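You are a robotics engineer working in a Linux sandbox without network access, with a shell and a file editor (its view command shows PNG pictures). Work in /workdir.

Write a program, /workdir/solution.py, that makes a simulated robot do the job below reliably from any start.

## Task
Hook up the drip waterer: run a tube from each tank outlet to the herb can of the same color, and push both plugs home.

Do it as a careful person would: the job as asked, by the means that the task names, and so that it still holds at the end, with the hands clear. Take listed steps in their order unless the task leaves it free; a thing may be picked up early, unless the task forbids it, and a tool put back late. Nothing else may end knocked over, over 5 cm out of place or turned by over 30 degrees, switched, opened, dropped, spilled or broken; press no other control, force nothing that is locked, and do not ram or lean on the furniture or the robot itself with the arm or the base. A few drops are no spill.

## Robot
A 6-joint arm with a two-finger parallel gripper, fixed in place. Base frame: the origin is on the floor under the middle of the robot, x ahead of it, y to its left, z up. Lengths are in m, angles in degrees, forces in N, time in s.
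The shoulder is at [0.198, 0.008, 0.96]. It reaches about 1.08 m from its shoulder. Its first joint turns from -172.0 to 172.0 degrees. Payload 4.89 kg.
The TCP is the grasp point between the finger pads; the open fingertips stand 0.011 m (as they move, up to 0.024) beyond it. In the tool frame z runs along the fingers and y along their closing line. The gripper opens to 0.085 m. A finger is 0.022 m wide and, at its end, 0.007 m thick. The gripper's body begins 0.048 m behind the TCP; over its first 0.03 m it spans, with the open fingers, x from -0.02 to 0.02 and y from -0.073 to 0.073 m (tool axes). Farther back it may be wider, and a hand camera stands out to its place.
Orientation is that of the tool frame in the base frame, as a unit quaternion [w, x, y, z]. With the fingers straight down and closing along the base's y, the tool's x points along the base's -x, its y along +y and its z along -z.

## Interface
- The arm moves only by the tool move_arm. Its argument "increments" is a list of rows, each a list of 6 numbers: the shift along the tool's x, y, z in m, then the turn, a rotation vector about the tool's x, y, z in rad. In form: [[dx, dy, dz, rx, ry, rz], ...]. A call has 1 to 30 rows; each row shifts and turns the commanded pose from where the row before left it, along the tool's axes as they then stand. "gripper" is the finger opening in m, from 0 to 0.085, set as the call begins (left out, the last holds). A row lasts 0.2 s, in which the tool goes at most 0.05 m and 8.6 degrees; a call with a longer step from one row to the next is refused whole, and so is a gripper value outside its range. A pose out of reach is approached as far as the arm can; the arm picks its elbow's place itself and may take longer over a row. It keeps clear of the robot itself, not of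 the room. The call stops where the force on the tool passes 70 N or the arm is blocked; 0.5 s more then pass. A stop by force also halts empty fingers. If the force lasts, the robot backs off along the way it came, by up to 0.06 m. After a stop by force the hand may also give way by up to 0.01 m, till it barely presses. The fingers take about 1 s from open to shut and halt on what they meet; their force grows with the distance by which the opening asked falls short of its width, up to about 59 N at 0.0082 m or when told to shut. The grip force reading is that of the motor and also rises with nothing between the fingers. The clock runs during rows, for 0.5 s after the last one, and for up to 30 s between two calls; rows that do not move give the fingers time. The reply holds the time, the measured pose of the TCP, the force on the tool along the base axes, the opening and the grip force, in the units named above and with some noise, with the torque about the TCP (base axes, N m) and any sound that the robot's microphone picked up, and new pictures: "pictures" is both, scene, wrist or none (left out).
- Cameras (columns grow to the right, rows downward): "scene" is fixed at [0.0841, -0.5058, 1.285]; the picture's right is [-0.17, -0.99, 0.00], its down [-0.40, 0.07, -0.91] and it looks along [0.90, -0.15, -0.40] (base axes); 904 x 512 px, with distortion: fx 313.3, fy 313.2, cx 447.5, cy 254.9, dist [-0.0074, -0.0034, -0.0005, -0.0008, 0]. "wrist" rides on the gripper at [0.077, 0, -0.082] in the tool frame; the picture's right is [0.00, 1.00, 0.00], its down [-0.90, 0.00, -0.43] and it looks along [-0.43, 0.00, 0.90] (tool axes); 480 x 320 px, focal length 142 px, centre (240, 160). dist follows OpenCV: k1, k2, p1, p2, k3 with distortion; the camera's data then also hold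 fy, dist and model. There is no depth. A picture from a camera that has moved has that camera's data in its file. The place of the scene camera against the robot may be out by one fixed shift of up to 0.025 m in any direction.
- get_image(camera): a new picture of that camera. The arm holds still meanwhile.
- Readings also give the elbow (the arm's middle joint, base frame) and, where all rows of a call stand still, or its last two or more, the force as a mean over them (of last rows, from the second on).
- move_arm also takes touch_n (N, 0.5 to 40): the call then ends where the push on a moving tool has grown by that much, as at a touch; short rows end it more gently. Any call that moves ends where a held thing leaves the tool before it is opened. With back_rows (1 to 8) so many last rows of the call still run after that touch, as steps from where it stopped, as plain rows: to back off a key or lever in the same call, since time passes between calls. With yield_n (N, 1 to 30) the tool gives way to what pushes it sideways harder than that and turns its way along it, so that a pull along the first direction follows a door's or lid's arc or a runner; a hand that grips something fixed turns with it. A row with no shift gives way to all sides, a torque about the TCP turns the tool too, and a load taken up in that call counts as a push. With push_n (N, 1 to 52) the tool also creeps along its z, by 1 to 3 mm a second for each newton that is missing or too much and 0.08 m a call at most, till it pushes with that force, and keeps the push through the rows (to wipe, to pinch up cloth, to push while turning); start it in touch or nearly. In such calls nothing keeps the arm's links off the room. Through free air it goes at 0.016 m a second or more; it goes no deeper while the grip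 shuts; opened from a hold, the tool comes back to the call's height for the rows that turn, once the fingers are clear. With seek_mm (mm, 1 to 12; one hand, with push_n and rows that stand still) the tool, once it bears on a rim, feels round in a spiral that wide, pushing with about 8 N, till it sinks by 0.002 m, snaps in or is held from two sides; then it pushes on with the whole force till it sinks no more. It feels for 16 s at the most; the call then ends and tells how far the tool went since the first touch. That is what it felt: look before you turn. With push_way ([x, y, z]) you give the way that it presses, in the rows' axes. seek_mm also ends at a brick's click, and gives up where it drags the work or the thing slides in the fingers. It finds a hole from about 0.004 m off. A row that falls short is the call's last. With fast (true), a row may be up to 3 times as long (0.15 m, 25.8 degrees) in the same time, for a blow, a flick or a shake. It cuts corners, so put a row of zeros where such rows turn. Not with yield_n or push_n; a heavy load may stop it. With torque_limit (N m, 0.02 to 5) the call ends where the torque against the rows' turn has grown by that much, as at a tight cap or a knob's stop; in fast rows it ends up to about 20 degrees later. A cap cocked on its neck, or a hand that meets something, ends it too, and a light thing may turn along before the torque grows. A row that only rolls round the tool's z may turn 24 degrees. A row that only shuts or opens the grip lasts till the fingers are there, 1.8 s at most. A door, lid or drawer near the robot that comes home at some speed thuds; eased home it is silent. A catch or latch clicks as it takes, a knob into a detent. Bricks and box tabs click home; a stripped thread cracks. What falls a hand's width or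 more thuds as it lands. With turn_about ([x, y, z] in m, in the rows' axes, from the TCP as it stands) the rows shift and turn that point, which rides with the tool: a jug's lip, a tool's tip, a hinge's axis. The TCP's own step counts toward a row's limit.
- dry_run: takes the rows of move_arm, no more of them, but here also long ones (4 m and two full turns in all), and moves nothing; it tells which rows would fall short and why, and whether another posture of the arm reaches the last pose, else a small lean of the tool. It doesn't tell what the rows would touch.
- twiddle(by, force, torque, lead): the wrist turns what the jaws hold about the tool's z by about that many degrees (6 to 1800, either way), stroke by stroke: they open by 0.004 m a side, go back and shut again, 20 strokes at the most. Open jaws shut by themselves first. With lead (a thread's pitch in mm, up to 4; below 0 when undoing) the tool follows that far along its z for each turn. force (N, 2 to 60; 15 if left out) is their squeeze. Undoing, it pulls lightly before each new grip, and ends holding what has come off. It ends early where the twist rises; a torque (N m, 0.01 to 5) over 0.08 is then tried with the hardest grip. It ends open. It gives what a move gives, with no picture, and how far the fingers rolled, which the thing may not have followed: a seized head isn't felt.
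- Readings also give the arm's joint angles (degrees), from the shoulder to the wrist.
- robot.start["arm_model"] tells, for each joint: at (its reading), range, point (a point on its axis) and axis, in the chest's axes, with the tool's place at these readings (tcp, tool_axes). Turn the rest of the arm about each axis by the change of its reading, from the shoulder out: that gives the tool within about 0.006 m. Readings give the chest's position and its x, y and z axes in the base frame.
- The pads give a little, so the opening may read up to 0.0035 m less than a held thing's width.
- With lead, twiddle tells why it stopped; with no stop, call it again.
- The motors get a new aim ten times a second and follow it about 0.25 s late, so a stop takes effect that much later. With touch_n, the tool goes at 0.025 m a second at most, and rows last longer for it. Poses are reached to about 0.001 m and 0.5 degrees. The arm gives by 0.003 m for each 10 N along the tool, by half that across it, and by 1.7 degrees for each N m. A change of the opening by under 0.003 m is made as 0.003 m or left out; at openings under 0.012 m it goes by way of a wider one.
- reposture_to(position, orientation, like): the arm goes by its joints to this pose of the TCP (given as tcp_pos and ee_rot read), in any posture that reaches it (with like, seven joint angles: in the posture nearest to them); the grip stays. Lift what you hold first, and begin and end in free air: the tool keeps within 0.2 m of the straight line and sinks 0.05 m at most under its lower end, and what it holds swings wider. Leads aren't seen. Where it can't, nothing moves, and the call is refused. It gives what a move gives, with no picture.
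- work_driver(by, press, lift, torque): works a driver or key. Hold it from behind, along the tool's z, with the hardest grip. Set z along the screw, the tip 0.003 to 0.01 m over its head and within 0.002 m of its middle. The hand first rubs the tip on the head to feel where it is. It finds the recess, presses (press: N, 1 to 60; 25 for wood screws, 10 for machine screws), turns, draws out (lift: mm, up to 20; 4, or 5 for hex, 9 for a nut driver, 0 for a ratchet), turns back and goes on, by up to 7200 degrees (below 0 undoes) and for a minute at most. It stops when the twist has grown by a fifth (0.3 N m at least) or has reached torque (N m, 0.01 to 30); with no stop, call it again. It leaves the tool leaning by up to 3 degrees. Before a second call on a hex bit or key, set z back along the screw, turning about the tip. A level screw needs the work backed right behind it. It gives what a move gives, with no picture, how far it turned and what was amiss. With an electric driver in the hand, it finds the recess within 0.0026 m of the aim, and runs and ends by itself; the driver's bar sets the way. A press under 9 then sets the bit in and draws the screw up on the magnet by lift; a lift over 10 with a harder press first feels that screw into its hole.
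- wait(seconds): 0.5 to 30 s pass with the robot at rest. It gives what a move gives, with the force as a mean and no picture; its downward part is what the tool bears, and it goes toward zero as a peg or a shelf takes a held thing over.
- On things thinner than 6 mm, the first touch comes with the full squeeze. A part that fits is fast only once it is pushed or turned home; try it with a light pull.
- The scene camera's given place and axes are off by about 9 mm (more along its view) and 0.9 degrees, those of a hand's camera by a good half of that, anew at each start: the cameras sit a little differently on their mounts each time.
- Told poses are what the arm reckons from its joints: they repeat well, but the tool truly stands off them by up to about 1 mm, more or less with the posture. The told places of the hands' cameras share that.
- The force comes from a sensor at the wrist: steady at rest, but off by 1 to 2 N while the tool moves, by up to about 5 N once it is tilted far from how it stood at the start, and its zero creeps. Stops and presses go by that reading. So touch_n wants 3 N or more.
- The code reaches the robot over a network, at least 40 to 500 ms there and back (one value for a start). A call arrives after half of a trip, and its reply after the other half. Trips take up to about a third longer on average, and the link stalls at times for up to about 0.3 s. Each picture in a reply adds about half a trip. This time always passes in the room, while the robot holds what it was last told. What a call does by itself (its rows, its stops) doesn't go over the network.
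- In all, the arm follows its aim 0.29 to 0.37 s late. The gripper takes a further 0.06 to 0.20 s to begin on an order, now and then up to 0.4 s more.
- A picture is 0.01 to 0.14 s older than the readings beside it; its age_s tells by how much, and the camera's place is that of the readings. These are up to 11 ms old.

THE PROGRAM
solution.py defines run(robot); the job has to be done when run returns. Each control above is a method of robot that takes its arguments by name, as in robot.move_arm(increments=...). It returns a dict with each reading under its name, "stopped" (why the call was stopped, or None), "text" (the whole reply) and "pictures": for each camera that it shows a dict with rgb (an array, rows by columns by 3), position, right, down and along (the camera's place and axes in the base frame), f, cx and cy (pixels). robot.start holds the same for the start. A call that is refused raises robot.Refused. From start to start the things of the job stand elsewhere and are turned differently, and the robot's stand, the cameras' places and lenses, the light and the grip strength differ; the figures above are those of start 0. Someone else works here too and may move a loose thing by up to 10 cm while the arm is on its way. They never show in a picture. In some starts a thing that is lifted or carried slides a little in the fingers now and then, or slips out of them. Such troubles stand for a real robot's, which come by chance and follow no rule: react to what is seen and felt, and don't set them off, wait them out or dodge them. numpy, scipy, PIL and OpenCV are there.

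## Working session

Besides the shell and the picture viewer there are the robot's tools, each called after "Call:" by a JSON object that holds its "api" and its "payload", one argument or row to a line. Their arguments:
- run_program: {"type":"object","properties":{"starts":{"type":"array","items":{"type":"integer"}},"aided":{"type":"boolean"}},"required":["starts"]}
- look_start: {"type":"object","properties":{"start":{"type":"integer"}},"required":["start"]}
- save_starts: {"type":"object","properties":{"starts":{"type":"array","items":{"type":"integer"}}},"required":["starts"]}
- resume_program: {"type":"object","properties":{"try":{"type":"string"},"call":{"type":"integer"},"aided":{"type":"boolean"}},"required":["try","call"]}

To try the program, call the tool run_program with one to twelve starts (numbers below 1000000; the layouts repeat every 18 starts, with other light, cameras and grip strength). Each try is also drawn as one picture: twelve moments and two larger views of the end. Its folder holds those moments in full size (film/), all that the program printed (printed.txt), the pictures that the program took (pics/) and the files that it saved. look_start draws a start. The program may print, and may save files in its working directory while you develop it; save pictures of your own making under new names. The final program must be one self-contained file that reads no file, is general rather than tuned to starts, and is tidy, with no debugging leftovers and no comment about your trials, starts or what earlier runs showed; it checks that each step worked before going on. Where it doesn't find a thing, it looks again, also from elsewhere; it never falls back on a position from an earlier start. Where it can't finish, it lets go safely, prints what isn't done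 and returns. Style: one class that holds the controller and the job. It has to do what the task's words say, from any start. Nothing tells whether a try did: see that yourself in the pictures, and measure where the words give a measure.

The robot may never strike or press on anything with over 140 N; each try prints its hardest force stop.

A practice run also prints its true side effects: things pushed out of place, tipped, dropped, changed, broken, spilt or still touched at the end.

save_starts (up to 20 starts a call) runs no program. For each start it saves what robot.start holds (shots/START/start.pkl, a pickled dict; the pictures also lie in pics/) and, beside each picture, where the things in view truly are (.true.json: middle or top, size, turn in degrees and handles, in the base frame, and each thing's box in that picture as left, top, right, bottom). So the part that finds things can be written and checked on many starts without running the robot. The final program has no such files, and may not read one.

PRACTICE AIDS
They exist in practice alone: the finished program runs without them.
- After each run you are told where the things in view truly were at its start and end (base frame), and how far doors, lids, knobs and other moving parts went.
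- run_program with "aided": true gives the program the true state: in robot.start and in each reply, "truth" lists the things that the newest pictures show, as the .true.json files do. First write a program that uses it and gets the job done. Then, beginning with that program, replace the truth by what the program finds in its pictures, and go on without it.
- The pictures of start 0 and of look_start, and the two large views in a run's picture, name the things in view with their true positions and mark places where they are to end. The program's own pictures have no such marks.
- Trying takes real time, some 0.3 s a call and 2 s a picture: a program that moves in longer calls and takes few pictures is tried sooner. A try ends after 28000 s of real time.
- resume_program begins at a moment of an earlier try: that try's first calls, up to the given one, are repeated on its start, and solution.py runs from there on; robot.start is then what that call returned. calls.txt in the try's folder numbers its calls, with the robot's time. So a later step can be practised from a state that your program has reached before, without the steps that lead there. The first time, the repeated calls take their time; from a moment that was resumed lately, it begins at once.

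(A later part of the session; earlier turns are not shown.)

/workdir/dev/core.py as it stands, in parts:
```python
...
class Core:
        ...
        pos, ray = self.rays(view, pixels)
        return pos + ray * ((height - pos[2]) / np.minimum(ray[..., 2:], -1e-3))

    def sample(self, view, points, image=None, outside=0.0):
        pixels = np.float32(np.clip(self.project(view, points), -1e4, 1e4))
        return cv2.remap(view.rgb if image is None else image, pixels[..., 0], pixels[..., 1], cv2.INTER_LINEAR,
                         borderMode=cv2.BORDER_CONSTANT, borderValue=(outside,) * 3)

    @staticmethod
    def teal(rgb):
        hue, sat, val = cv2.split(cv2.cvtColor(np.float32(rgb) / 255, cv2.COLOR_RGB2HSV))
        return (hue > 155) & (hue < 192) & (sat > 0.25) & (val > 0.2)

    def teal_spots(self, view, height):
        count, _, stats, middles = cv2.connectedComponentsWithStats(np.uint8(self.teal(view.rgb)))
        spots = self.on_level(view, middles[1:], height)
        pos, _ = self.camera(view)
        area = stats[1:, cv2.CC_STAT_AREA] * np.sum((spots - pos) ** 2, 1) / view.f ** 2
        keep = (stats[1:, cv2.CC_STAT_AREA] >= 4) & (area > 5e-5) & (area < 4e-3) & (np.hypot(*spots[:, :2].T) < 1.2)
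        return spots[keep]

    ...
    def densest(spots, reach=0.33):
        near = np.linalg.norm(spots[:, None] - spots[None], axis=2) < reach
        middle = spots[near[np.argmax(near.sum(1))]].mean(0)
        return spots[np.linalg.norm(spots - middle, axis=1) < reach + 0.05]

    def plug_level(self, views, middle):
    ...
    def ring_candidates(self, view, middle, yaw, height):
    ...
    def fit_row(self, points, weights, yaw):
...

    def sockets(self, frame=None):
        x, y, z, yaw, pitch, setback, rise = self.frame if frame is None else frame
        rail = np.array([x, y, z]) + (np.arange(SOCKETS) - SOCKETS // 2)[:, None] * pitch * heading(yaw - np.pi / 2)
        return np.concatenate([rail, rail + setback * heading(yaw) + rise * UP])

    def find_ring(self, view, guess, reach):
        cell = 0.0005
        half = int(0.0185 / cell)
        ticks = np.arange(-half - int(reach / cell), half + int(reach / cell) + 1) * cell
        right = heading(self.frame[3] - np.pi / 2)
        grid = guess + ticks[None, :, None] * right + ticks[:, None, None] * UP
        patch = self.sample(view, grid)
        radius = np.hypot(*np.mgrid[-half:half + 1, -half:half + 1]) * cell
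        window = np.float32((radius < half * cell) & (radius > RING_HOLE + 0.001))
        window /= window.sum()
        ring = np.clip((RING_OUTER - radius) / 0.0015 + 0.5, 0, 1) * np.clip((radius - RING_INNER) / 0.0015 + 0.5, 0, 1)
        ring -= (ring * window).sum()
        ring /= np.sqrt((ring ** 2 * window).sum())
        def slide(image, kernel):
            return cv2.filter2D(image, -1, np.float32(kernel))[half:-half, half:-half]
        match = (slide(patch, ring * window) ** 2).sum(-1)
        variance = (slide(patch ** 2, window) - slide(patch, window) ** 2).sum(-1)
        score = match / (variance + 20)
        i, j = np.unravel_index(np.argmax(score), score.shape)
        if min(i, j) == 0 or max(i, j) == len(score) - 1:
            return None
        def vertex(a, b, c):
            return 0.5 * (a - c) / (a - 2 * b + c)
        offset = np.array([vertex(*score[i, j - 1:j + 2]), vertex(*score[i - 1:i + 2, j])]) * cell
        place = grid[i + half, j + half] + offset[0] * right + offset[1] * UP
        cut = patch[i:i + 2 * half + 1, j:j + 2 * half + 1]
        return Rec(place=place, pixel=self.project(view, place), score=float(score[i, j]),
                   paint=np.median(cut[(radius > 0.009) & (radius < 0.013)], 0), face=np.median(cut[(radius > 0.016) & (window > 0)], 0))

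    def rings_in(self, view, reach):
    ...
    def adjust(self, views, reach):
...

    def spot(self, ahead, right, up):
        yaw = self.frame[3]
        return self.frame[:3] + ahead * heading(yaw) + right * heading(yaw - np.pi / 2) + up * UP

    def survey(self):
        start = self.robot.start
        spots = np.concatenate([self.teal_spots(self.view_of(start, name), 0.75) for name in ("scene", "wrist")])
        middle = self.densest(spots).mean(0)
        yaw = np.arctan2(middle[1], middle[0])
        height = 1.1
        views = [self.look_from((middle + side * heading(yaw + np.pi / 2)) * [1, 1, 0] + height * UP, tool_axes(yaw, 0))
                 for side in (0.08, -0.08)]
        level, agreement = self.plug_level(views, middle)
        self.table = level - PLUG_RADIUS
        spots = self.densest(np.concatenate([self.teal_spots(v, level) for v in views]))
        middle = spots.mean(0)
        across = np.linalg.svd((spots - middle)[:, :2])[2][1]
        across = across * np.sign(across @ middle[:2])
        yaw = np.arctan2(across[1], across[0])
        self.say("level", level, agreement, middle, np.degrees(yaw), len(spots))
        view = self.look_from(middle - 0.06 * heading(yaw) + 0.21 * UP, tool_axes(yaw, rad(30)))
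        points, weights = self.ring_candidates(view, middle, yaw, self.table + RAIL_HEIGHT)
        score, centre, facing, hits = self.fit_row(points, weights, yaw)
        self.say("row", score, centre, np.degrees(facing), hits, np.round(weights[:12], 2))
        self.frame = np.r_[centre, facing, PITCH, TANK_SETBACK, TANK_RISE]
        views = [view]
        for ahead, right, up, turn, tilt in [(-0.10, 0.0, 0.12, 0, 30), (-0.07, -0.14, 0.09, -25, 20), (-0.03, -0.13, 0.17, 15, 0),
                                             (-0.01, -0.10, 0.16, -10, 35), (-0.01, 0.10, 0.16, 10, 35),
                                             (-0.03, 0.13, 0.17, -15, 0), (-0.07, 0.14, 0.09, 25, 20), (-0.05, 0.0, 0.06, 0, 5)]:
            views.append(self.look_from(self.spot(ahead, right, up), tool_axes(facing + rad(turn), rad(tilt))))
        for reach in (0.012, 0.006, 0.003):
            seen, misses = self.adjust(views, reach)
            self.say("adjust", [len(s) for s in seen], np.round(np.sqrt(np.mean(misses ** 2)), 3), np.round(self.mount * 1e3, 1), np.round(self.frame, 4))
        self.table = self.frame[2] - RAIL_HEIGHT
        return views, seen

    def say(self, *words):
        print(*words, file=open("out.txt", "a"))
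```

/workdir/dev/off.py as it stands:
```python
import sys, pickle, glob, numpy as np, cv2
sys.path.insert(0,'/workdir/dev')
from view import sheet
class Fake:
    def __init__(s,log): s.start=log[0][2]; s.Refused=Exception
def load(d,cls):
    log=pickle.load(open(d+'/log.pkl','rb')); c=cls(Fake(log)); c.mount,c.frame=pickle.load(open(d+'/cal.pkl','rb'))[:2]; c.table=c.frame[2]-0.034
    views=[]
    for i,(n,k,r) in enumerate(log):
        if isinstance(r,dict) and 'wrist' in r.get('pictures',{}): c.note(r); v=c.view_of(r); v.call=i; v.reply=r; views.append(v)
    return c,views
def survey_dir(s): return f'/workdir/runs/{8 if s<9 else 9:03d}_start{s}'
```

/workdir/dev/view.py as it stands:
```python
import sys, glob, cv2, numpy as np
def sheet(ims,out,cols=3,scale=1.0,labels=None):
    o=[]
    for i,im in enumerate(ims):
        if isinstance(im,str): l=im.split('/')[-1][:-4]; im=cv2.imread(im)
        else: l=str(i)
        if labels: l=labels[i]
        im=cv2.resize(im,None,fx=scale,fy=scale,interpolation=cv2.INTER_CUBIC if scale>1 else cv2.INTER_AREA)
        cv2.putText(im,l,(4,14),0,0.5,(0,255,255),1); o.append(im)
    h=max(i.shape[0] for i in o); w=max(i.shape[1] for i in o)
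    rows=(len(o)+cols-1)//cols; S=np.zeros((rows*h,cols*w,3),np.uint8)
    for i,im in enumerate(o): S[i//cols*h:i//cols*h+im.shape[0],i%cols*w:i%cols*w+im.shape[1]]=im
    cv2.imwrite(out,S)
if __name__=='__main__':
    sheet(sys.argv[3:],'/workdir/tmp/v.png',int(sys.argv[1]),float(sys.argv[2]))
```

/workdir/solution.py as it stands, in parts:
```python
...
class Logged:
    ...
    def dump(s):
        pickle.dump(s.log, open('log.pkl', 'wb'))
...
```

```bash
mkdir -p /workdir/dev/parts && cd /workdir/dev/parts && cat > 00_head.py <<'E'
"""Hooks up the drip waterer: one tube from each herb can to the tank outlet of the same colour.

Places on the waterer are given as (ahead, right, up): from the table top under the middle of the cans' row of
sockets, as seen by someone who faces the sockets. A hand pose is (ahead, right, up, turn, tilt, roll): the middle and
heading of a plug between the fingertips, how far the hand leans back from it, and how far it is rolled about it.
"""
from types import SimpleNamespace as Rec

import cv2
import numpy as np
from scipy import ndimage
from scipy.optimize import least_squares, linear_sum_assignment
from scipy.spatial.transform import Rotation

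rad = np.radians
UP = np.array([0.0, 0.0, 1.0])
STILL = [0.0] * 6
AHEAD, RIGHT, HEIGHT, TURN, TILT, ROLL = range(6)

# The waterer. Sockets 0 to 6 are those of the cans, 7 to 13 those of the tank, each row from left to right.
SOCKETS = 7
PITCH = 0.064
RAIL_HEIGHT, RAIL_HALF = 0.034, 0.232
TANK_RISE, TANK_SETBACK = 0.124, 0.100
RING_OUTER, RING_INNER, RING_HOLE = 0.0143, 0.0078, 0.003

# The tubes and their plugs.
TUBE_LENGTH, TUBE_RADIUS = 0.345, 0.0025
PLUG_RADIUS = 0.0075
PLUG_BODY_HALF, PLUG_HALF = 0.0113, 0.022

# The hand and its ways.
FINGER_HALF, FINGER_THICKNESS, FINGER_REACH = 0.011, 0.007, 0.0235
HOVER = 0.035
AISLE = -0.15

# The map of the table top.
CELL = 0.0015
MAP_FROM, MAP_TO = np.array([-0.36, -0.5]), np.array([0.16, 0.5])


class DripWatererJob:
    def __init__(self, robot):
        self.robot = robot
        self.mount = np.zeros(6)
        self.frame = None
        self.table = None
        self.outlet_of = {}
        self.filled = set()
        self.pose = None
        self.last_scene = None
        self.carried = None
        self.setbacks = []
        self.note(robot.start)
        self.arm = self.measure_arm(robot.start)

    # Geometry

    @staticmethod
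    def heading(yaw):
        return np.array([np.cos(yaw), np.sin(yaw), 0.0])

    @staticmethod
    def unit(turn):
        return np.stack([np.cos(turn), np.sin(turn)], -1)

    @staticmethod
    def wrap(angle):
        return (angle + np.pi) % (2 * np.pi) - np.pi

    def leaning(self, yaw, tilt):
        """The tool's axes when it faces along yaw with the fingertips tilted forward."""
        z = self.heading(yaw) * np.sin(tilt) - UP * np.cos(tilt)
        y = self.heading(yaw + np.pi / 2)
        return np.column_stack([np.cross(y, z), y, z])

    def waterer_axes(self):
        return np.column_stack([self.heading(self.frame[3]), self.heading(self.frame[3] - np.pi / 2), UP])

    def spot(self, ahead, right, up):
        place = np.stack(np.broadcast_arrays(ahead, right, up - RAIL_HEIGHT), -1)
        return self.frame[:3] + place @ self.waterer_axes().T

    def local(self, points):
        return (points - self.frame[:3]) @ self.waterer_axes() + RAIL_HEIGHT * UP

    def sockets(self, frame=None):
        x, y, z, yaw, pitch, setback, rise = self.frame if frame is None else frame
        steps = np.arange(SOCKETS) - SOCKETS // 2
        rail = np.array([x, y, z]) + steps[:, None] * pitch * self.heading(yaw - np.pi / 2)
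        return np.concatenate([rail, rail + setback * self.heading(yaw) + rise * UP])

    def seat(self, socket):
        """Where the middle of a plug is when it is home in this socket."""
        return self.local(self.sockets()[socket]) - [PLUG_BODY_HALF, 0, 0]

    def tool_at(self, pose):
        """The TCP's place and the tool's axes for a hand pose. The fingers clear the table and the socket's face."""
        ahead, right, up, turn, tilt, roll = pose
        yaw = self.frame[3] - turn
        axes = self.leaning(yaw, tilt)
        tip = ((PLUG_BODY_HALF - 0.0045 - FINGER_HALF * np.cos(tilt)) * self.heading(yaw)
               + (0.0015 + FINGER_HALF * np.sin(tilt) - PLUG_RADIUS) * UP)
        rolled = Rotation.from_rotvec(roll * self.heading(yaw)).as_matrix()
        return self.spot(ahead, right, up) + rolled @ (tip - FINGER_REACH * axes[:, 2]), rolled @ axes

    @staticmethod
    def changed(pose, **values):
        pose = np.array(pose, float)
        for name, value in values.items():
            pose[("ahead", "right", "up", "turn", "tilt", "roll").index(name)] = value
        return pose

E
cat > 10_motion.py <<'E'
    # Moving the arm

    def note(self, reply):
        w, x, y, z = reply["ee_rot"]
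        self.pos = np.array(reply["tcp_pos"], float)
        self.axes = Rotation.from_quat([x, y, z, w]).as_matrix()
        self.force = np.array(reply.get("mean force", reply["force"]), float)
        self.gap = reply["finger_gap"]
        return reply

    @staticmethod
    def measure_arm(start):
        model = start["arm_model"]
        point, axis = np.array(model["point"]), np.array(model["axis"])

        def across(a, b):
            return np.linalg.norm(np.cross(point[b] - point[a], axis[1]))

        return Rec(base=start["chest position"] + point[0], length=across(1, 3) + across(3, 4), wrist=across(4, 6),
                   offset=(point[5] - point[0]) @ axis[1], hand=(model["tcp"] - point[5]) @ axis[6])

    def posture(self, pos, axes):
        """The first joint's angle for this tool pose, and how much of the arm's length is left to spare."""
        wrist = pos - self.arm.hand * axes[:, 2] - self.arm.base
        pan = np.arctan2(wrist[1], wrist[0]) - np.arcsin(min(self.arm.offset / np.hypot(*wrist[:2]), 1.0))
        normal = self.heading(pan + np.pi / 2)
        link = np.cross(axes[:, 2], normal)
        stretch = wrist - self.arm.offset * normal - self.arm.wrist * link / np.linalg.norm(link)
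        return pan, self.arm.length - np.linalg.norm(stretch)

    def reachable(self, pose, spare=0.012):
        pan, left = self.posture(*self.tool_at(pose))
        return left > spare and abs(self.frame[3] - pose[TURN] - self.frame[3] + self.wrap(self.frame[3] - pan)) < rad(160)

    def within_reach(self, pose):
        inward = self.local(self.arm.base)[:2] - pose[:2]
        pose = np.array(pose, float)
        for _ in range(30):
            if self.posture(*self.tool_at(pose))[1] > 0.012:
                break
            pose[:2] += 0.01 * inward / np.linalg.norm(inward)
        return pose

    def run_rows(self, rows, pictures="none", **options):
        while True:
            part, rows = rows[:30], rows[30:]
            reply = self.note(self.robot.move_arm(increments=part, pictures="none" if rows else pictures, **options))
            if reply["stopped"] or not rows:
                return reply

    def rows_through(self, stations, step):
        rows, pos, axes = [], self.pos, self.axes
        for next_pos, next_axes in stations:
            shift, turn = next_pos - pos, Rotation.from_matrix(axes.T @ next_axes).as_rotvec()
            count = max(1, int(np.ceil(max(np.linalg.norm(shift) / step, np.linalg.norm(turn) / rad(8.4)))))
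            for i in range(count):
                facing = axes @ Rotation.from_rotvec(turn * i / count).as_matrix()
                rows.append((np.r_[facing.T @ shift, turn] / count).tolist())
            pos, axes = next_pos, next_axes
        return rows

    def move(self, pos, axes, step=0.04, rest=0, **options):
        return self.run_rows(self.rows_through([(pos, axes)], step) + [STILL] * rest, **options)

    def travel(self, *poses, step=0.03, rest=0, **options):
        """Takes the hand through these poses; after a stop, self.pose is where it got to."""
        path = [self.pose]
        for pose in poses:
            change = pose - path[-1]
            count = int(np.ceil(max(np.linalg.norm(change[:3]) / step, np.linalg.norm(change[3:]) / rad(7), 1e-6)))
            path += list(np.linspace(path[-1], pose, count + 1)[1:])
        stations = [self.tool_at(pose) for pose in path]
        reply = self.run_rows(self.rows_through(stations[1:], 0.048) + [STILL] * rest, **options)
        self.pose = path[-1]
        if reply["stopped"]:
            nearest = np.argmin([np.linalg.norm(pos - self.pos) + 0.05 * np.linalg.norm(axes - self.axes)
                                 for pos, axes in stations])
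            self.pose = path[nearest] + np.r_[(self.pos - stations[nearest][0]) @ self.waterer_axes(), 0, 0, 0]
            self.say("STOPPED", reply["stopped"], self.pose, self.force)
        return reply

    def nudge(self, shift, rows=1, rest=0, **options):
        """Shifts the commanded pose by (ahead, right, up), whatever the load on the hand."""
        row = np.r_[self.axes.T @ self.waterer_axes() @ shift / rows, 0, 0, 0].tolist()
        self.pose = self.pose + np.r_[shift, 0, 0, 0]
        return self.run_rows([row] * rows + [STILL] * rest, **options)

    def set_fingers(self, opening, **options):
        return self.run_rows([STILL] * 4, gripper=opening, **options)

E
cat > 20_camera.py <<'E'
    # Cameras

    def view_of(self, reply, camera="wrist"):
        picture = reply["pictures"][camera]
        axes = Rotation.from_matrix(np.column_stack([picture[name] for name in ("right", "down", "along")]))
        return Rec(rgb=np.float32(picture["rgb"]), told_pos=np.array(picture["position"], float),
                   told_axes=axes.as_matrix(), f=picture["f"], centre=np.array([picture["cx"], picture["cy"]]),
                   on_hand=camera == "wrist")

    def look_from(self, pos, axes):
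        return self.view_after(self.move(pos, axes, rest=2, pictures="wrist"))

    def view_after(self, reply):
        if "wrist" not in reply.get("pictures", {}):
            reply = self.robot.get_image(camera="wrist")
        return self.view_of(reply)

    def camera(self, view, mount=None):
        if not view.on_hand:
            return view.told_pos, view.told_axes
        mount = self.mount if mount is None else mount
        return view.told_pos + view.told_axes @ mount[:3], view.told_axes @ Rotation.from_rotvec(mount[3:6]).as_matrix()

    def project(self, view, points, mount=None):
        pos, axes = self.camera(view, mount)
        local = (points - pos) @ axes
        return view.centre + view.f * local[..., :2] / np.maximum(local[..., 2:], 1e-4)

    def on_level(self, view, pixels, height):
        pos, axes = self.camera(view)
        flat = (np.asarray(pixels, float) - view.centre) / view.f
        ray = np.concatenate([flat, np.ones_like(flat[..., :1])], -1) @ axes.T
        return pos + ray * ((height - pos[2]) / np.minimum(ray[..., 2:], -1e-3))

    def sample(self, view, points, image=None, outside=0.0):
        pixels = np.float32(np.clip(self.project(view, points), -1e4, 1e4))
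        return cv2.remap(view.rgb if image is None else image, pixels[..., 0], pixels[..., 1], cv2.INTER_LINEAR,
                         borderMode=cv2.BORDER_CONSTANT, borderValue=(outside,) * 3)

E
python3 - <<'E'
s=open('/workdir/dev/core.py').read()
a=s.index('    @staticmethod\n    def teal(rgb)'); b=s.index('    def sockets(self'); c=s.index('    def find_ring'); d=s.index('    def spot(self')
t=s[a:b]+s[c:d]
import re
t=re.sub(r'(?<![\.\w])heading\(','self.heading(',t); t=re.sub(r'(?<![\.\w])wrap\(','self.wrap(',t)
t='    # Finding the waterer\n\n'+t+'''    def survey(self):
        start = self.robot.start
        spots = np.concatenate([self.teal_spots(self.view_of(start, name), 0.75) for name in ("scene", "wrist")])
        middle = self.densest(spots).mean(0)
        yaw = np.arctan2(middle[1], middle[0])
        height = 1.1
        views = [self.look_from((middle + side * self.heading(yaw + np.pi / 2)) * [1, 1, 0] + height * UP, self.leaning(yaw, 0))
                 for side in (0.08, -0.08)]
        level, agreement = self.plug_level(views, middle)
        self.table = level - PLUG_RADIUS
        spots = self.densest(np.concatenate([self.teal_spots(v, level) for v in views]))
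        middle = spots.mean(0)
        across = np.linalg.svd((spots - middle)[:, :2])[2][1]
        across = across * np.sign(across @ middle[:2])
        yaw = np.arctan2(across[1], across[0])
        view = self.look_from(middle - 0.06 * self.heading(yaw) + 0.21 * UP, self.leaning(yaw, rad(30)))
        points, weights = self.ring_candidates(view, middle, yaw, self.table + RAIL_HEIGHT)
        score, centre, facing, hits = self.fit_row(points, weights, yaw)
        self.say("row", score, centre, np.degrees(facing), hits)
        self.frame = np.r_[centre, facing, PITCH, TANK_SETBACK, TANK_RISE]
        views = [view]
        for ahead, right, up, turn, tilt in [(-0.10, 0.0, 0.154, 0, 30), (-0.07, -0.14, 0.124, -25, 20), (-0.03, -0.13, 0.204, 15, 0),
                                             (-0.01, -0.10, 0.194, -10, 35), (-0.01, 0.10, 0.194, 10, 35),
                                             (-0.03, 0.13, 0.204, -15, 0), (-0.07, 0.14, 0.124, 25, 20), (-0.05, 0.0, 0.094, 0, 5)]:
            views.append(self.look_from(self.spot(ahead, right, up), self.leaning(facing + rad(turn), rad(tilt))))
        for reach in (0.012, 0.006, 0.003):
            seen, misses = self.adjust(views, reach)
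        self.say("adjust", [len(s) for s in seen], np.sqrt(np.mean(misses ** 2)), self.mount * 1e3, self.frame)
        self.table = self.frame[2] - RAIL_HEIGHT
        self.match_colours(seen)
        self.pose = np.array([AISLE, 0, 0.15, 0, rad(4), 0])
        self.move(*self.tool_at(self.pose))

    def match_colours(self, seen):
        """Pairs each can with the tank outlet whose ring is painted most like its own."""
        paint = np.array([np.median([np.log((rings[i].paint + 10) / (rings[i].face + 10)) for rings in seen if i in rings], 0)
                          for i in range(2 * SOCKETS)])
        cans, outlets = (row - row.mean(0) for row in (paint[:SOCKETS], paint[SOCKETS:]))
        unlike = np.sum((cans[:, None] / cans.std() - outlets[None] / outlets.std()) ** 2, -1)
        self.outlet_of = {int(can): SOCKETS + int(outlet) for can, outlet in zip(*linear_sum_assignment(unlike))}
        self.say("colours", self.outlet_of, np.sort(unlike, 1)[:, :2].T)

'''
open('/workdir/dev/parts/30_survey.py','w').write(t)
E
cat > 40_table.py <<'E'
    # Reading the table top

    def develop(self, view):
        """Adds to a view how teal and how bright each pixel is against the table, and where the hand hides it."""
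        ahead, right = np.meshgrid(np.arange(-0.26, -0.02, 0.01), np.arange(-0.36, 0.37, 0.01))
        seen = self.sample(view, self.spot(ahead, right, 0)).reshape(-1, 3)
        seen = seen[seen.min(1) > max(0.6 * np.percentile(seen.min(1), 98), 20)]
        white = np.median(seen, 0) if len(seen) > 20 else np.percentile(view.rgb, 85, axis=(0, 1))
        rgb = view.rgb / np.float32(white)
        red, green, blue = np.moveaxis(cv2.GaussianBlur(rgb, (0, 0), 0.5), -1, 0)
        chroma = np.minimum(green, blue) - red - 1.2 * np.abs(green - blue)
        view.teal = np.float32(np.clip(chroma / (0.26 * np.maximum(green, 0.55)) - 0.15, 0, 1))
        view.shade = rgb.max(-1)
        view.pale = cv2.blur(rgb, (3, 3)).min(-1)
        hand = np.uint8(view.shade < 0.42)
        hand[:len(hand) // 2 + 10] = 0
        _, labels = cv2.connectedComponents(cv2.morphologyEx(hand, cv2.MORPH_OPEN, np.ones((7, 7), np.uint8)))
        hidden = np.isin(labels, labels[-1][labels[-1] > 0])
        view.open = cv2.erode(np.float32(~hidden), np.ones((5, 5), np.uint8))
        return view

    @staticmethod
    def map_grid():
        return np.meshgrid(*(np.arange(low, high, CELL) for low, high in zip(MAP_FROM, MAP_TO)), indexing="ij")

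    @staticmethod
    def read(layer, places):
        index = (np.reshape(places, (-1, 2)) - MAP_FROM) / CELL
        return ndimage.map_coordinates(layer, index.T, order=1, mode="nearest").reshape(np.shape(places)[:-1])

    def table_map(self, view, height):
        """A view laid flat on a level over the table: its thin dark lines, its teal, and how well it shows each cell."""
        ahead, right = self.map_grid()
        grid = self.spot(ahead, right, height)
        wide = np.ones((13, 13), np.uint8)
        shade = self.sample(view, grid, view.shade, outside=1.0)
        ground = cv2.GaussianBlur(cv2.morphologyEx(cv2.GaussianBlur(shade, (0, 0), 1.0), cv2.MORPH_CLOSE, wide), (0, 0), 2.0)
        dark = np.float32(np.clip((1 - shade / np.maximum(ground, 0.2)) / 0.6, 0, 1))
        visible = self.sample(view, grid, view.open) > 0.99
        pale = cv2.morphologyEx(self.sample(view, grid, view.pale), cv2.MORPH_CLOSE, np.ones((21, 21), np.uint8))
        beyond = (cv2.erode(pale, np.ones((5, 5), np.uint8)) < 0.6) & ((ahead < -0.1) | (np.abs(right) > 0.33))
        pos, _ = self.camera(view)
        sharp = visible * ((pos[2] - self.table) / np.sum((grid - pos) ** 2, -1)) ** 3
        return Rec(dark=dark, teal=self.sample(view, grid, view.teal), unknown=beyond | ~visible, sharp=sharp, view=view)

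    def find_plugs(self, views):
        """The plugs that lie on the table: a teal body with a black tip before it and a black tube behind it."""
        maps = [self.table_map(view, PLUG_RADIUS) for view in views]
        weight = sum(m.sharp for m in maps) + 1e-9
        teal = sum(m.teal * m.sharp for m in maps) / weight
        dark = sum(m.dark * m.sharp for m in maps) / weight
        ahead, right = self.map_grid()
        on_table = (ahead < -0.006) | (np.abs(right) > RAIL_HALF + 0.005)
        core = (cv2.blur(teal, (5, 5)) > 0.6) & on_table & (np.abs(right) < 0.46)
        centres = np.stack([ahead[core], right[core]], -1)
        turns = rad(np.arange(0, 360, 6))
        along, across = self.unit(turns), self.unit(turns + np.pi / 2)

        def mean(layer, lengthwise, sideways):
            return np.mean([self.read(layer, centres[:, None] + u * along + v * across)
                            for u in lengthwise for v in sideways], 0)

        fit = (mean(teal, (-0.009, -0.003, 0.003, 0.009), (-0.005, 0, 0.005))
               + 0.35 * mean(dark, (-0.016, -0.019), (-0.002, 0.002)) + 0.25 * mean(dark, (-0.024, -0.029, -0.034), (0,))
               + 0.15 * mean(dark, (0.018,), (0,)) - 0.1 * mean(dark, (0.028, 0.033), (0,))
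               - 0.15 * mean(teal, (-0.006, 0.006), (-0.012, 0.012)) - 0.3 * mean(teal, (-0.017, 0.019), (-0.004, 0.004)))
        plugs = []
        while fit.size and fit.max() > 0.85:
            i, k = np.unravel_index(np.argmax(fit), fit.shape)
            near = (np.linalg.norm(centres - centres[i], axis=1) < 0.006)[:, None] & (along @ along[k] > 0.95)
            share = np.where(near, np.maximum(fit - fit[i, k] + 0.08, 0), 0)
            way = share.sum(0) @ along
            plugs.append(Rec(at=share.sum(1) @ centres / share.sum(), turn=np.arctan2(way[1], way[0]), up=PLUG_RADIUS,
                             fit=fit[i, k]))
            for reach in (-0.005, 0, 0.005):
                offset = centres[:, None] + reach * along - centres[i]
                fit[np.hypot(np.maximum(np.abs(offset @ along[k]) - 0.006, 0), offset @ across[k]) < 0.0115] = 0
        return plugs

    def follow(self, chart, start, way, ends):
        """Follows a tube from a plug's tail; gives the cost and the course of the best way to each other tail."""
        step = 0.004
        bends = rad(np.array([0, -4, 4, -9, 9, -15, 15, -24, 24]))
        place, course, cost = start[None], np.array([way]), np.zeros(1)
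        history, best = [], {}
        for n in range(1, int((TUBE_LENGTH + 0.06) / step)):
            parent = np.repeat(np.arange(len(cost)), len(bends))
            bend = np.tile(bends, len(cost))
            course = course[parent] + bend
            place = place[parent] + step * self.unit(course)
            cost = cost[parent] + self.read(chart, place) * min(n / 4, 1) + (bend / rad(22)) ** 2
            order = np.argsort(cost)[:2500]
            cells = np.round(place[order] / CELL) @ [1e6, 1e3] + np.round(course[order] / rad(7)) % 360
            keep = order[np.sort(np.unique(cells, return_index=True)[1])[:500]]
            place, course, cost = place[keep], course[keep], cost[keep]
            history.append((place, parent[keep]))
            if n * step > TUBE_LENGTH - 0.07:
                for name, (end, inward) in ends.items():
                    total = (cost + (np.linalg.norm(place - end, axis=1) / 0.004) ** 2
                             + (self.wrap(course - inward) / rad(25)) ** 2 + ((n * step - TUBE_LENGTH) / 0.013) ** 2)
                    i = np.argmin(total)
                    if total[i] < best.get(name, (60,))[0]:
                        best[name] = (total[i], n, i)
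        routes = {}
        for name, (total, n, i) in best.items():
            course = []
            for places, parents in history[n - 1::-1]:
                course.append(places[i])
                i = parents[i]
            routes[name] = (total, np.array([start] + course[::-1]))
        return routes

    def trace_tubes(self, maps, plugs):
        """How unlikely it is that two plugs share a tube, and that tube's course, for every two plugs."""
        costs, weights = np.zeros((2, len(plugs), len(plugs)))
        courses = {}
        for m in maps:
            chart = np.minimum(2.5 * (1 - m.dark) ** 2, 2.5 - 2.0 * m.teal)
            chart[m.unknown] = 0.6
            ends, sharp = {}, []
            for i, plug in enumerate(plugs):
                tail = self.spot(*(plug.at - PLUG_HALF * self.unit(plug.turn)), plug.up)
                seen = self.on_level(m.view, self.project(m.view, tail), self.table + TUBE_RADIUS)
                ends[i] = (self.local(seen)[:2], plug.turn)
                sharp.append(self.read(m.sharp, plug.at - 0.08 * self.unit(plug.turn)))
            for i, plug in enumerate(plugs):
                others = {j: end for j, end in ends.items() if j != i}
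                found = self.follow(chart, ends[i][0], plug.turn + np.pi, others)
                for j in others:
                    weight = np.sqrt(min(sharp[i], sharp[j])) + 1e-6
                    total, course = found.get(j, (60, None))
                    costs[i, j] += weight * total
                    weights[i, j] += weight
                    if course is not None and weight / (total + 10) > courses.get((i, j), (0,))[0]:
                        courses[i, j] = (weight / (total + 10), course)
                        courses[j, i] = (weight / (total + 10), course[::-1])
        costs = costs / np.maximum(weights, 1e-9)
        return np.minimum(costs, costs.T), {pair: course for pair, (_, course) in courses.items()}

    @staticmethod
    def cheapest_pairs(costs, alone=27):
        known = {(): (0.0, [])}

        def solve(left):
            if left not in known:
                first, rest = left[0], left[1:]
                total, pairs = solve(rest)
                options = [(total + alone, pairs)]
                for other in rest:
                    if costs[first, other] < 2 * alone:
                        total, pairs = solve(tuple(k for k in rest if k != other))
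                        options.append((total + costs[first, other], pairs + [(first, other)]))
                known[left] = min(options)
            return known[left]

        return solve(tuple(range(len(costs))))

    def look_over_table(self, socket=None):
        """Finds the loose plugs and who belongs to whom; the plug in the given can's socket takes part too."""
        rights = np.array([-0.24, -0.08, 0.08, 0.24]) * (1 if self.pose[RIGHT] < 0 else -1)
        self.to_aisle(0.15)
        views = []
        for right in rights:
            pose = self.within_reach(np.array([AISLE, right, 0.15, 0, rad(4), 0]))
            views.append(self.develop(self.view_after(self.travel(pose, step=0.04, rest=2, gripper=0.085, pictures="wrist"))))
        return self.read_table(views, socket)

    def read_table(self, views, socket):
        loose = self.find_plugs(views)
        maps = [self.table_map(view, TUBE_RADIUS) for view in views]
        sharpest = np.max([m.sharp for m in maps], 0)
        tubes = np.min([np.where(m.sharp > 0.15 * sharpest, cv2.dilate(m.dark, np.ones((2, 2))), 1) for m in maps], 0)
        plugs = list(loose)
        if socket is not None:
            plugs.append(Rec(at=self.seat(socket)[:2], turn=0.0, up=RAIL_HEIGHT, fit=2))
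        costs, courses = self.trace_tubes(maps, plugs)
        for plug, row in zip(plugs, costs):
            plug.partner, plug.course, plug.doubt = None, None, 0.0
            plug.likely = [other for other, cost in zip(plugs, row) if other is not plug and cost < np.sort(row)[1] + 8]
        if socket is not None and self.carried is not None:
            for i, plug in enumerate(loose):
                for earlier in self.last_scene.loose:
                    if np.linalg.norm(earlier.at - plug.at) < 0.004 and abs(self.wrap(earlier.turn - plug.turn)) < rad(8):
                        costs[i, -1] = costs[-1, i] = costs[i, -1] + (4 if any(earlier is p for p in self.carried.likely) else 15)
        total, pairs = self.cheapest_pairs(costs)
        for i, j in pairs:
            without = costs.copy()
            without[i, j] = without[j, i] = 99
            doubt = np.exp((total - self.cheapest_pairs(without)[0]) / 6)
            for one, other in ((i, j), (j, i)):
                plugs[one].partner, plugs[one].course, plugs[one].doubt = plugs[other], courses.get((one, other)), doubt
        scene = Rec(loose=loose, seated=plugs[-1] if socket is not None else None, tubes=tubes * (sharpest > 0), maps=maps)
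        self.show(scene, costs, pairs)
        return scene

E
cat > 50_plan.py <<'E'
    # Room for the hand

    @staticmethod
    def hand_points(opening):
        """Points on the outside of the hand, in the tool's axes."""
        half = opening / 2
        outline = np.array([(FINGER_REACH, -0.011, 0.011, half + FINGER_THICKNESS), (-0.010, -0.011, 0.011, half + 0.014),
                            (-0.028, -0.018, 0.018, half + 0.032), (-0.060, -0.02, 0.02, 0.066), (-0.068, -0.04, 0.095, 0.05),
                            (-0.100, -0.07, 0.095, 0.045), (-0.140, -0.07, 0.06, 0.045), (-0.240, -0.05, 0.05, 0.05)])
        depths = np.r_[np.arange(FINGER_REACH, -0.07, -0.006), np.arange(-0.07, -0.24, -0.015)]
        front, back, side = (np.interp(-depths, -outline[:, 0], outline[:, k])[:, None, None] for k in (1, 2, 3))
        x = front + (back - front) * np.linspace(0, 1, 4)[:, None]
        y = side * np.linspace(-1, 1, 5)
        return np.stack(np.broadcast_arrays(x, y, depths[:, None, None]), -1).reshape(-1, 3)

    def clearance(self, pose, opening):
        """How far the hand stays from the waterer and from the plugs that are home."""
        pos, axes = self.tool_at(pose)
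        points = self.local(pos + self.hand_points(opening) @ axes.T)[:, None]
        boxes = [((0, -RAIL_HALF, 0), (0.1, RAIL_HALF, 0.056)), ((0.012, -0.225, 0), (0.1, 0.225, 0.125)),
                 ((TANK_SETBACK, -0.24, 0), (0.22, 0.24, 0.2))]
        boxes += [(self.seat(socket) - [0.03, 0.008, 0.008], self.seat(socket) + [0.01, 0.008, 0.008]) for socket in self.filled]
        low, high = np.moveaxis(np.array(boxes, float), 1, 0)
        return np.linalg.norm(np.maximum(np.maximum(low - points, points - high), 0), axis=-1).min()

    def footprint(self, at, turn, inner, outer, lengthwise):
        across = np.linspace(inner, outer, 5)
        return (at + np.linspace(*lengthwise, 9)[:, None, None] * self.unit(turn)
                + np.r_[-across, across][:, None] * self.unit(turn + np.pi / 2)).reshape(-1, 2)

    def from_plugs(self, points, plugs):
        """How far the nearest of these points is from the skin of these plugs."""
        least = 1.0
        for plug in plugs:
            along, across = (np.abs((points - plug.at) @ self.unit(plug.turn + angle)) for angle in (0, np.pi / 2))
            for half, radius in ((PLUG_BODY_HALF + 0.001, PLUG_RADIUS), (PLUG_HALF, 0.0035)):
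                outside = np.stack([along - half, across - radius])
                least = min(least, (np.linalg.norm(np.maximum(outside, 0), axis=0) + np.minimum(outside.max(0), 0)).min())
        return least

    def finger_room(self, scene, plug):
        """The opening with which the fingers best come down beside a plug, and the risk that they meet something."""
        others = [other for other in scene.loose if other is not plug]
        options = []
        for opening in (0.030, 0.026, 0.022):
            ground = self.footprint(plug.at, plug.turn, 0.0105, opening / 2 + FINGER_THICKNESS, (-0.017, 0.008))
            room = self.from_plugs(ground, others)
            covered = np.mean(self.read(scene.tubes, ground) > 0.55)
            risk = (0.030 - opening) * 60 + np.clip(0.003 - room, 0, None) * 700 + covered * 25
            options.append((risk, opening))
        return min(options)

    def socket_pose(self, socket, tilt, spare=0.015):
        """The hand's pose with a plug home in this socket, rolled as little as the arm's reach allows."""
        for roll in rad(np.array([0, -8, 8, -16, 16, -24, 24])):
            pose = np.r_[self.seat(socket), 0, tilt, roll]
            if self.reachable(pose, spare):
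                return pose
        return None

    def plan_grip(self, scene, plug, socket=None):
        """The least risky way to take a plug off the table so that the hand can bring it to the socket."""
        risk, opening = self.finger_room(scene, plug)
        risk += 2.5 * sum(np.linalg.norm(plug.at - at) < 0.012 for at in self.setbacks)
        best = None
        for tilt in rad(np.array([18, 12, 24, 30, 35])):
            end = None if socket is None else self.socket_pose(socket, tilt)
            if socket is not None and end is None:
                continue
            for roll in rad(np.array([0, -6, 6])):
                pose = np.r_[plug.at, PLUG_RADIUS, plug.turn, tilt, roll]
                if not self.reachable(pose):
                    continue
                room = self.clearance(pose, opening)
                cost = (risk + abs(tilt - rad(18)) * 3 + abs(roll) * 6 + max(0.012 - room, 0) * 100
                        + (0 if end is None else abs(end[ROLL]) * 2))
                if room > 0.004 and (best is None or cost < best.risk):
                    best = Rec(plug=plug, pose=pose, opening=opening, risk=cost)
                if room > 0.004:
                    break
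        return best

    def plan_first_plug(self, scene):
        """The can to serve next and the plug for it. The row fills from the middle outward, each tube's other plug
        trailing on the free side."""
        done = sorted(socket for socket in self.filled if socket < SOCKETS)
        sockets = [s for s in range(SOCKETS) if s not in done and (not done or s + 1 in done or s - 1 in done)]
        options = []
        for socket in sockets:
            target = self.seat(socket)[RIGHT]
            side = np.sign(socket - np.mean(done)) if done else 0
            for plug in scene.loose:
                other = plug.partner or plug
                lag = np.clip(other.at[RIGHT] - target, -0.15, 0.15)
                crowding = max(0.085 - (lag * side if done else abs(lag)), 0)
                middle = (plug.at[RIGHT] + other.at[RIGHT]) / 2
                rest = [p for p in scene.loose if p is not plug and p is not other]
                on_left = sum(p.at[RIGHT] < middle for p in rest) / 2
                unfair = abs(on_left - sum(s < socket and s not in done for s in range(SOCKETS)))
                covered = sum(abs(p.at[RIGHT] - target) < 0.05 and p.at[AHEAD] > -0.06 for p in rest)
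                cost = (crowding * 40 + unfair * 1.0 + covered * 0.8 + abs(plug.at[RIGHT] - target) * 4 + plug.doubt
                        + (plug.partner is None) * 1.0 + ((other.at[RIGHT] - plug.at[RIGHT]) * (side or np.sign(lag)) < 0) * 1.0
                        + (0 if done else abs(socket - SOCKETS // 2) * 0.5))
                options.append((cost, socket, plug))
        best = None
        for cost, socket, plug in sorted(options, key=lambda option: option[0]):
            if best is not None and cost > best[0]:
                break
            grip = self.plan_grip(scene, plug, socket)
            if grip is not None and grip.risk < 4 and (best is None or cost + grip.risk < best[0]):
                best = (cost + grip.risk, socket, grip)
        return best

    def free_place(self, scene, plug, wish):
        """A place near the wished one where a plug would lie clear of the others and could be taken again."""
        others = [other for other in scene.loose if other is not plug]
        options = []
        for shift in np.mgrid[-0.04:0.041:0.02, -0.06:0.061:0.015].reshape(2, -1).T:
            at = np.clip(wish + shift, [-0.2, -0.34], [-0.08, 0.34])
            ground = self.footprint(at, 0.0, 0.0, 0.028, (-0.025, 0.025))
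            cost = (np.linalg.norm(at - wish) * 20 + max(0.012 - self.from_plugs(ground, others), 0) * 200
                    + np.mean(self.read(scene.tubes, ground) > 0.55) * 8)
            options.append((cost + 10 * (not self.reachable(np.r_[at, PLUG_RADIUS, 0, rad(18), 0], 0.03)), tuple(at)))
        return np.array(min(options)[1])

    def plan_drag(self, scene, plug):
        """Where to take a tube, as near behind its plug as there is room for the fingers."""
        course = plug.course
        if course is None:
            course = plug.at - np.arange(PLUG_HALF, 0.07, 0.004)[:, None] * self.unit(plug.turn)
        options = []
        for n in range(5, min(len(course) - 3, 50)):
            way = course[n - 3] - course[n + 3]
            for turn in self.wrap(np.arctan2(way[1], way[0]) + np.array([0, np.pi])):
                pose = np.r_[course[n], PLUG_RADIUS - 0.0005, turn, rad(4), 0]
                ground = self.footprint(course[n], turn, 0.0055, 0.008 + FINGER_THICKNESS, (-0.015, 0.008))
                if self.reachable(pose) and self.clearance(pose, 0.016) > 0.006:
                    cost = (n * 0.08 + abs(turn) * 0.5 + np.mean(self.read(scene.tubes, ground) > 0.55) * 12
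                            + max(0.004 - self.from_plugs(ground, scene.loose), 0) * 800
                            + 3 * (1 - self.read(scene.tubes, course[n - 1:n + 2]).mean())
                            + 2.5 * sum(np.linalg.norm(course[n] - at) < 0.012 for at in self.setbacks))
                    options.append((cost, n, pose))
        return min(options, key=lambda option: option[0]) if options else None

E
cat > 60_act.py <<'E'
    # Handling plugs and tubes

    def to_aisle(self, up=None):
        """Backs the hand out level from among the tubes, then brings it to this height."""
        back = self.changed(self.pose, ahead=min(self.pose[AHEAD], AISLE))
        if self.pose[HEIGHT] > 0.19:
            up = max(up or 0, 0.15)
        self.travel(back, self.changed(back, up=up or back[HEIGHT]))

    def hover_over(self, pose, opening):
        over = self.changed(pose, up=pose[HEIGHT] + HOVER)
        gate = self.within_reach(self.changed(over, ahead=min(over[AHEAD], AISLE)))
        reply = self.travel(self.changed(gate, up=self.pose[HEIGHT]), gate, over, rest=2, gripper=opening, pictures="wrist")
        return None if reply["stopped"] else self.develop(self.view_after(reply))

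    def lower_to(self, pose):
        self.travel(self.changed(pose, up=pose[HEIGHT] + 0.018))
        self.travel(pose, step=0.005, touch_n=7, rest=1)
        return self.pose[HEIGHT] < pose[HEIGHT] + 0.0025

    def let_go(self, opening=0.026):
        self.set_fingers(opening)
        self.travel(self.changed(self.pose, up=self.pose[HEIGHT] + HOVER), step=0.015)

    def pick(self, grip):
        plug, pose = grip.plug, grip.pose
        self.say("pick", plug.at, np.degrees(pose[3:]), grip.opening, grip.risk)
        view = self.hover_over(pose, grip.opening)
        if view is None:
            self.setbacks.append(plug.at)
            return False
        again = [p for p in self.find_plugs([view]) if np.linalg.norm(p.at - plug.at) < 0.009]
        self.say(" again", [(p.at - plug.at, np.degrees(self.wrap(p.turn - plug.turn)), p.fit) for p in again])
        if not again:
            self.setbacks.append(plug.at)
            return False
        if self.lower_to(pose):
            self.set_fingers(0.0, pictures="wrist")
            self.say(" gap", self.gap, self.force)
            if 0.012 < self.gap < 0.017:
                self.travel(self.changed(pose, up=RAIL_HEIGHT + 0.004), step=0.012, rest=1, pictures="wrist")
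                if self.gap > 0.011:
                    return True
        self.setbacks.append(plug.at)
        self.let_go(grip.opening)
        return False

    def tubes_stand_between(self, right, other):
        spans = [sorted(self.seat(s)[RIGHT] for s in (can, outlet)) for can, outlet in self.outlet_of.items() if can in self.filled]
        return any(low - 0.06 < max(right, other) and high + 0.06 > min(right, other) for low, high in spans)

    def carry_to(self, socket):
        """Brings the plug in the hand before the socket."""
        home = self.socket_pose(socket, self.pose[TILT])
        before = self.changed(home, ahead=home[AHEAD] - 0.02)
        crowded = self.tubes_stand_between(self.pose[RIGHT], home[RIGHT])
        back = self.changed(self.pose, ahead=min(self.pose[AHEAD], AISLE + 0.015 if crowded else -0.06))
        if socket < SOCKETS:
            way = [back, self.changed(home, ahead=back[AHEAD], up=back[HEIGHT])]
        else:
            can = next(self.seat(can) for can, outlet in self.outlet_of.items() if outlet == socket)
            right = can[RIGHT] + np.clip(back[RIGHT] - can[RIGHT], -0.07, 0.07)
            way = [back, self.changed(home, ahead=-0.11, right=right, up=0.12, roll=0),
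                   self.changed(home, ahead=-0.06, right=right, up=0.19, roll=0),
                   self.changed(home, ahead=0.03, up=0.195), self.changed(before, up=0.18)]
        reply = self.travel(*map(self.within_reach, way), before, step=0.025, rest=1)
        if not reply["stopped"]:
            reply = self.travel(before, rest=2, pictures="wrist")
        self.say(" before", socket, self.gap, self.force, (self.pos - self.tool_at(before)[0]) * 1e3)
        return not reply["stopped"] and self.gap > 0.011

    def press_home(self, socket):
        """Pushes the plug in, a little harder each time, till it snaps."""
        home = self.changed(self.pose, ahead=self.seat(socket)[AHEAD])
        home_pos, _ = self.tool_at(home)
        way = self.heading(self.frame[3])
        idle = self.force
        reply = self.nudge([home[AHEAD] + 0.005 - self.pose[AHEAD], 0, 0], rows=6, rest=2)
        while True:
            push, depth = (idle - self.force) @ way, (self.pos - home_pos) @ way
            snapped = "snap" in (reply.get("heard") or "")
            self.say("  push", push, depth * 1e3, (self.force - idle) @ self.waterer_axes(), reply.get("heard"), self.gap)
            if snapped or reply["stopped"] or push > 50 or depth > 0.008:
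                break
            reply = self.nudge([0.004, 0, 0], rows=2, rest=2)
        self.nudge([home[AHEAD] + depth - self.pose[AHEAD], 0, 0], rows=3, rest=1)
        return snapped

    def plug_in(self, grip, socket):
        if not self.pick(grip):
            return False
        if self.carry_to(socket) and self.press_home(socket):
            self.filled.add(socket)
            self.let_go(0.025)
            return True
        self.say("FAILED to plug in", socket)
        if self.gap > 0.011:
            self.nudge([-0.03, 0, 0], rows=4)
            self.lay_down(self.free_place(self.last_scene, grip.plug, grip.plug.at))
        return False

    def lay_down(self, at):
        self.to_aisle()
        pose = np.r_[at, PLUG_RADIUS + 0.001, 0, self.pose[TILT], 0]
        over = self.changed(pose, up=RAIL_HEIGHT + 0.004)
        self.travel(self.changed(over, ahead=self.pose[AHEAD]), over)
        self.lower_to(pose)
        self.let_go()

    def drag_clear(self, scene, plug, side):
        """Moves a plug that the fingers can't get at, by its tube."""
        plan = self.plan_drag(scene, plug)
        self.say("drag", plug.at, side, plan)
        if plan is None:
            return False
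        _, n, pose = plan
        place = self.free_place(scene, plug, plug.at + [-0.05, side * 0.05])
        if self.hover_over(pose, 0.016) is None or not self.lower_to(pose):
            self.setbacks.append(pose[:2])
            self.let_go(0.016)
            return True
        self.set_fingers(0.0, pictures="wrist")
        self.say(" gap", self.gap, place)
        lifted = self.changed(pose, up=pose[HEIGHT] + 0.008)
        back = self.changed(lifted, ahead=max(pose[AHEAD] + place[AHEAD] - plug.at[AHEAD], -0.26))
        aside = self.within_reach(self.changed(back, right=pose[RIGHT] + place[RIGHT] - plug.at[RIGHT]))
        self.travel(lifted, back, aside, self.changed(aside, up=pose[HEIGHT] + 0.002), step=0.015, pictures="wrist")
        self.let_go(0.016)
        return True

E
cat > 70_job.py <<'E'
    # The job

    def free_side(self, right):
        done = [self.seat(socket)[RIGHT] for socket in self.filled if socket < SOCKETS]
        return 1 if right > np.mean(done or [0]) else -1

    def start_tube(self):
        self.last_scene = scene = self.look_over_table()
        plan = self.plan_first_plug(scene)
        if plan is None:
            plug = min(scene.loose, key=lambda plug: abs(plug.at[RIGHT]))
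            self.drag_clear(scene, plug, self.free_side(plug.at[RIGHT]))
            return
        cost, socket, grip = plan
        self.say("START", socket, cost)
        self.carried = grip.plug
        self.plug_in(grip, socket)

    def finish_tube(self, can):
        self.last_scene = scene = self.look_over_table(can)
        self.carried = None
        plug = scene.seated.partner
        self.say("FINISH", can, plug and plug.at, plug and plug.doubt)
        if plug is None:
            raise RuntimeError("no partner")
        grip = self.plan_grip(scene, plug, self.outlet_of[can])
        if grip is None or grip.risk > 4:
            self.say(" risk", grip and grip.risk)
            self.drag_clear(scene, plug, self.free_side(self.seat(can)[RIGHT]))
        else:
            self.plug_in(grip, self.outlet_of[can])

    def work(self):
        self.survey()
        for _ in range(30):
            if len(self.filled) == 2 * SOCKETS:
                break
            half_done = [can for can, outlet in self.outlet_of.items() if can in self.filled and outlet not in self.filled]
            if half_done:
                self.finish_tube(half_done[0])
            else:
                self.start_tube()
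        self.look_over_table()
        print("filled", sorted(self.filled))

E
cat > /workdir/dev/tail_dev.py <<'E'

    def say(self, *words):
        with np.printoptions(precision=3, suppress=True, linewidth=220):
            words = [round(float(w), 4) if isinstance(w, (float, np.floating)) else w for w in words]
            text = " ".join(str(w) for w in words).replace("np.float64", "").replace("array", "").replace("\n", "")
        print(f"[{len(getattr(self.robot, 'log', [0])) - 1}]", text, file=open("out.txt", "a"))

    def show(self, scene, costs, pairs):
        M = scene.maps
        w = sum(m.sharp for m in M) + 1e-9
        grid = self.spot(*self.map_grid(), TUBE_RADIUS)
        im = sum(self.sample(m.view, grid) * m.sharp[..., None] for m in M) / w[..., None]
        im = np.uint8(im[..., ::-1]).copy()
        px = lambda p: np.int32(np.round((np.asarray(p) - MAP_FROM) / CELL * 16))[..., ::-1]
        plugs = scene.loose + ([scene.seated] if scene.seated else [])
        cols = [(0, 255, 0), (255, 0, 0), (0, 255, 255), (255, 0, 255), (255, 255, 0), (0, 128, 255), (255, 255, 255)]
        for k, (i, j) in enumerate(pairs):
            if plugs[i].course is not None:
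                cv2.polylines(im, [px(plugs[i].course)], False, (0, 0, 255) if plugs[j] is scene.seated else cols[k % 7], 1, cv2.LINE_AA, 4)
        for p in scene.loose:
            cv2.line(im, px(p.at), px(p.at + .022 * self.unit(p.turn)), (0, 0, 255), 1, cv2.LINE_AA, 4)
        n = len(getattr(self.robot, 'log', [0])) - 1
        scene.picture = im[::-1][40:335, 20:-20].copy()
        cv2.imwrite(f"map_{n:03d}.png", scene.picture)
        self.say("look", len(scene.loose), "costs", np.round([costs[p] for p in pairs]), "doubt", np.round([plugs[i].doubt for i, j in pairs], 1))


import pickle, time, traceback


class Logged:
    def __init__(s, robot):
        s.robot = robot; s.start = robot.start; s.Refused = robot.Refused; s.log = [('start', {}, robot.start)]

    def __getattr__(s, name):
        def call(**kw):
            r = getattr(s.robot, name)(**kw); s.log.append((name, kw, r)); return r
        return call


def run(robot):
    L = Logged(robot)
    job = DripWatererJob(L)
    try:
        job.work()
    except Exception:
        job.say(traceback.format_exc().replace("\n", " | ")); print(traceback.format_exc()[-300:])
    finally:
        pickle.dump(L.log, open('log.pkl', 'wb')); pickle.dump((job.mount, job.frame), open('cal.pkl', 'wb'))
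E
cat > /workdir/dev/build.sh <<'E'
#!/bin/bash
cd /workdir && cat dev/parts/*.py dev/tail_dev.py > dev/job.py && python3 -m py_compile dev/job.py && cp dev/job.py solution.py
E
chmod +x /workdir/dev/build.sh; /workdir/dev/build.sh; cd /workdir
cat > tmp/tr2.py <<'E'
import sys,time,os; sys.path.insert(0,'/workdir/dev')
from off import *
from job import *
os.chdir('/workdir/tmp'); open('out.txt','w')
for s in range(18):
    c,V=load(survey_dir(s),DripWatererJob)
    seen=[c.rings_in(v,.003) for v in V[3:12]]; c.match_colours(seen)
    V=[c.develop(v) for v in V[-5:-1]]
    sc=c.read_table(V,None); t=time.time()
    p=c.plan_first_plug(sc)
    c.say(s,'plan',p and (round(p[0],2),p[1],p[2].pose,round(p[2].risk,2)),'risks',np.array([c.finger_room(sc,q)[0] for q in sorted(sc.loose,key=lambda q:q.at[1])]).round(1),time.time()-t)
    c.say('  tilt', [next(((t,int(np.degrees(c.socket_pose(k,rad(t))[5]))) for t in (18,24,30,35) if c.socket_pose(k,rad(t)) is not None),None) for k in (0,6,7,10,13)])
E
python3 tmp/tr2.py; cut -c1-230 tmp/out.txt | sed 's/\[0\] //' | awk 'NR%4!=1 || NR<9'; grep colours tmp/out.txt | cut -c1-70 | sort | uniq -c
```

```text
colours {0: 9, 1: 7, 2: 11, 3: 8, 4: 13, 5: 10, 6: 12} [[0.028 0.386 0.021 0.344 0.151 0.086 0.076] [1.723 1.536 1.07  0.505 5.803 2.081 1.154]]
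look 14 costs [16. 14. 13. 14. 23.] doubt [0.5 0.5 0.  0.  0. ]
0 plan ((1.8), 6, ([-0.134,  0.265,  0.007, -0.561,  0.314,  0.   ]), (0.0)) risks [0.  0.  0.  0.  2.7 0.  0.5 0.  0.  0.  0.  0.  0.  0. ] 0.0303
  tilt [(18, 0), (18, 0), (18, 0), (18, 0), (18, 0)]
colours {0: 9, 1: 7, 2: 11, 3: 8, 4: 13, 5: 10, 6: 12} [[0.072 0.127 0.019 0.31  0.043 0.034 0.048] [1.632 1.894 0.862 0.647 6.502 1.843 1.198]]
look 14 costs [10.  8.  9.  7.  7.  8.] doubt [0.  0.  0.9 0.  0.9 0. ]
1 plan ((1.31), 3, ([-0.042, -0.078,  0.007, -0.606,  0.314,  0.   ]), (0.0)) risks [0.  5.3 0.  5.4 0.  0.  7.  9.9 0.  0.  3.6 0.  0.  0. ] 0.0257
  tilt [(18, 0), (18, 0), (18, 0), (18, 0), (18, 0)]
look 15 costs [ 6.  9. 10. 10. 12.] doubt [0. 0. 0. 0. 0.]
2 plan ((1.73), 4, ([-0.034,  0.005,  0.007,  0.27 ,  0.314,  0.   ]), (0.0)) risks [10.3  8.9  0.   0.   0.   5.   0.   1.3  0.   0.   0.   0.   0.   0.   0.6] 0.0301
  tilt [(18, 0), (18, 0), (18, 0), (18, 0), (18, 0)]
look 14 costs [ 7.  6. 12.  6.  5. 12. 11.] doubt [0. 0. 0. 0. 0. 0. 0.]
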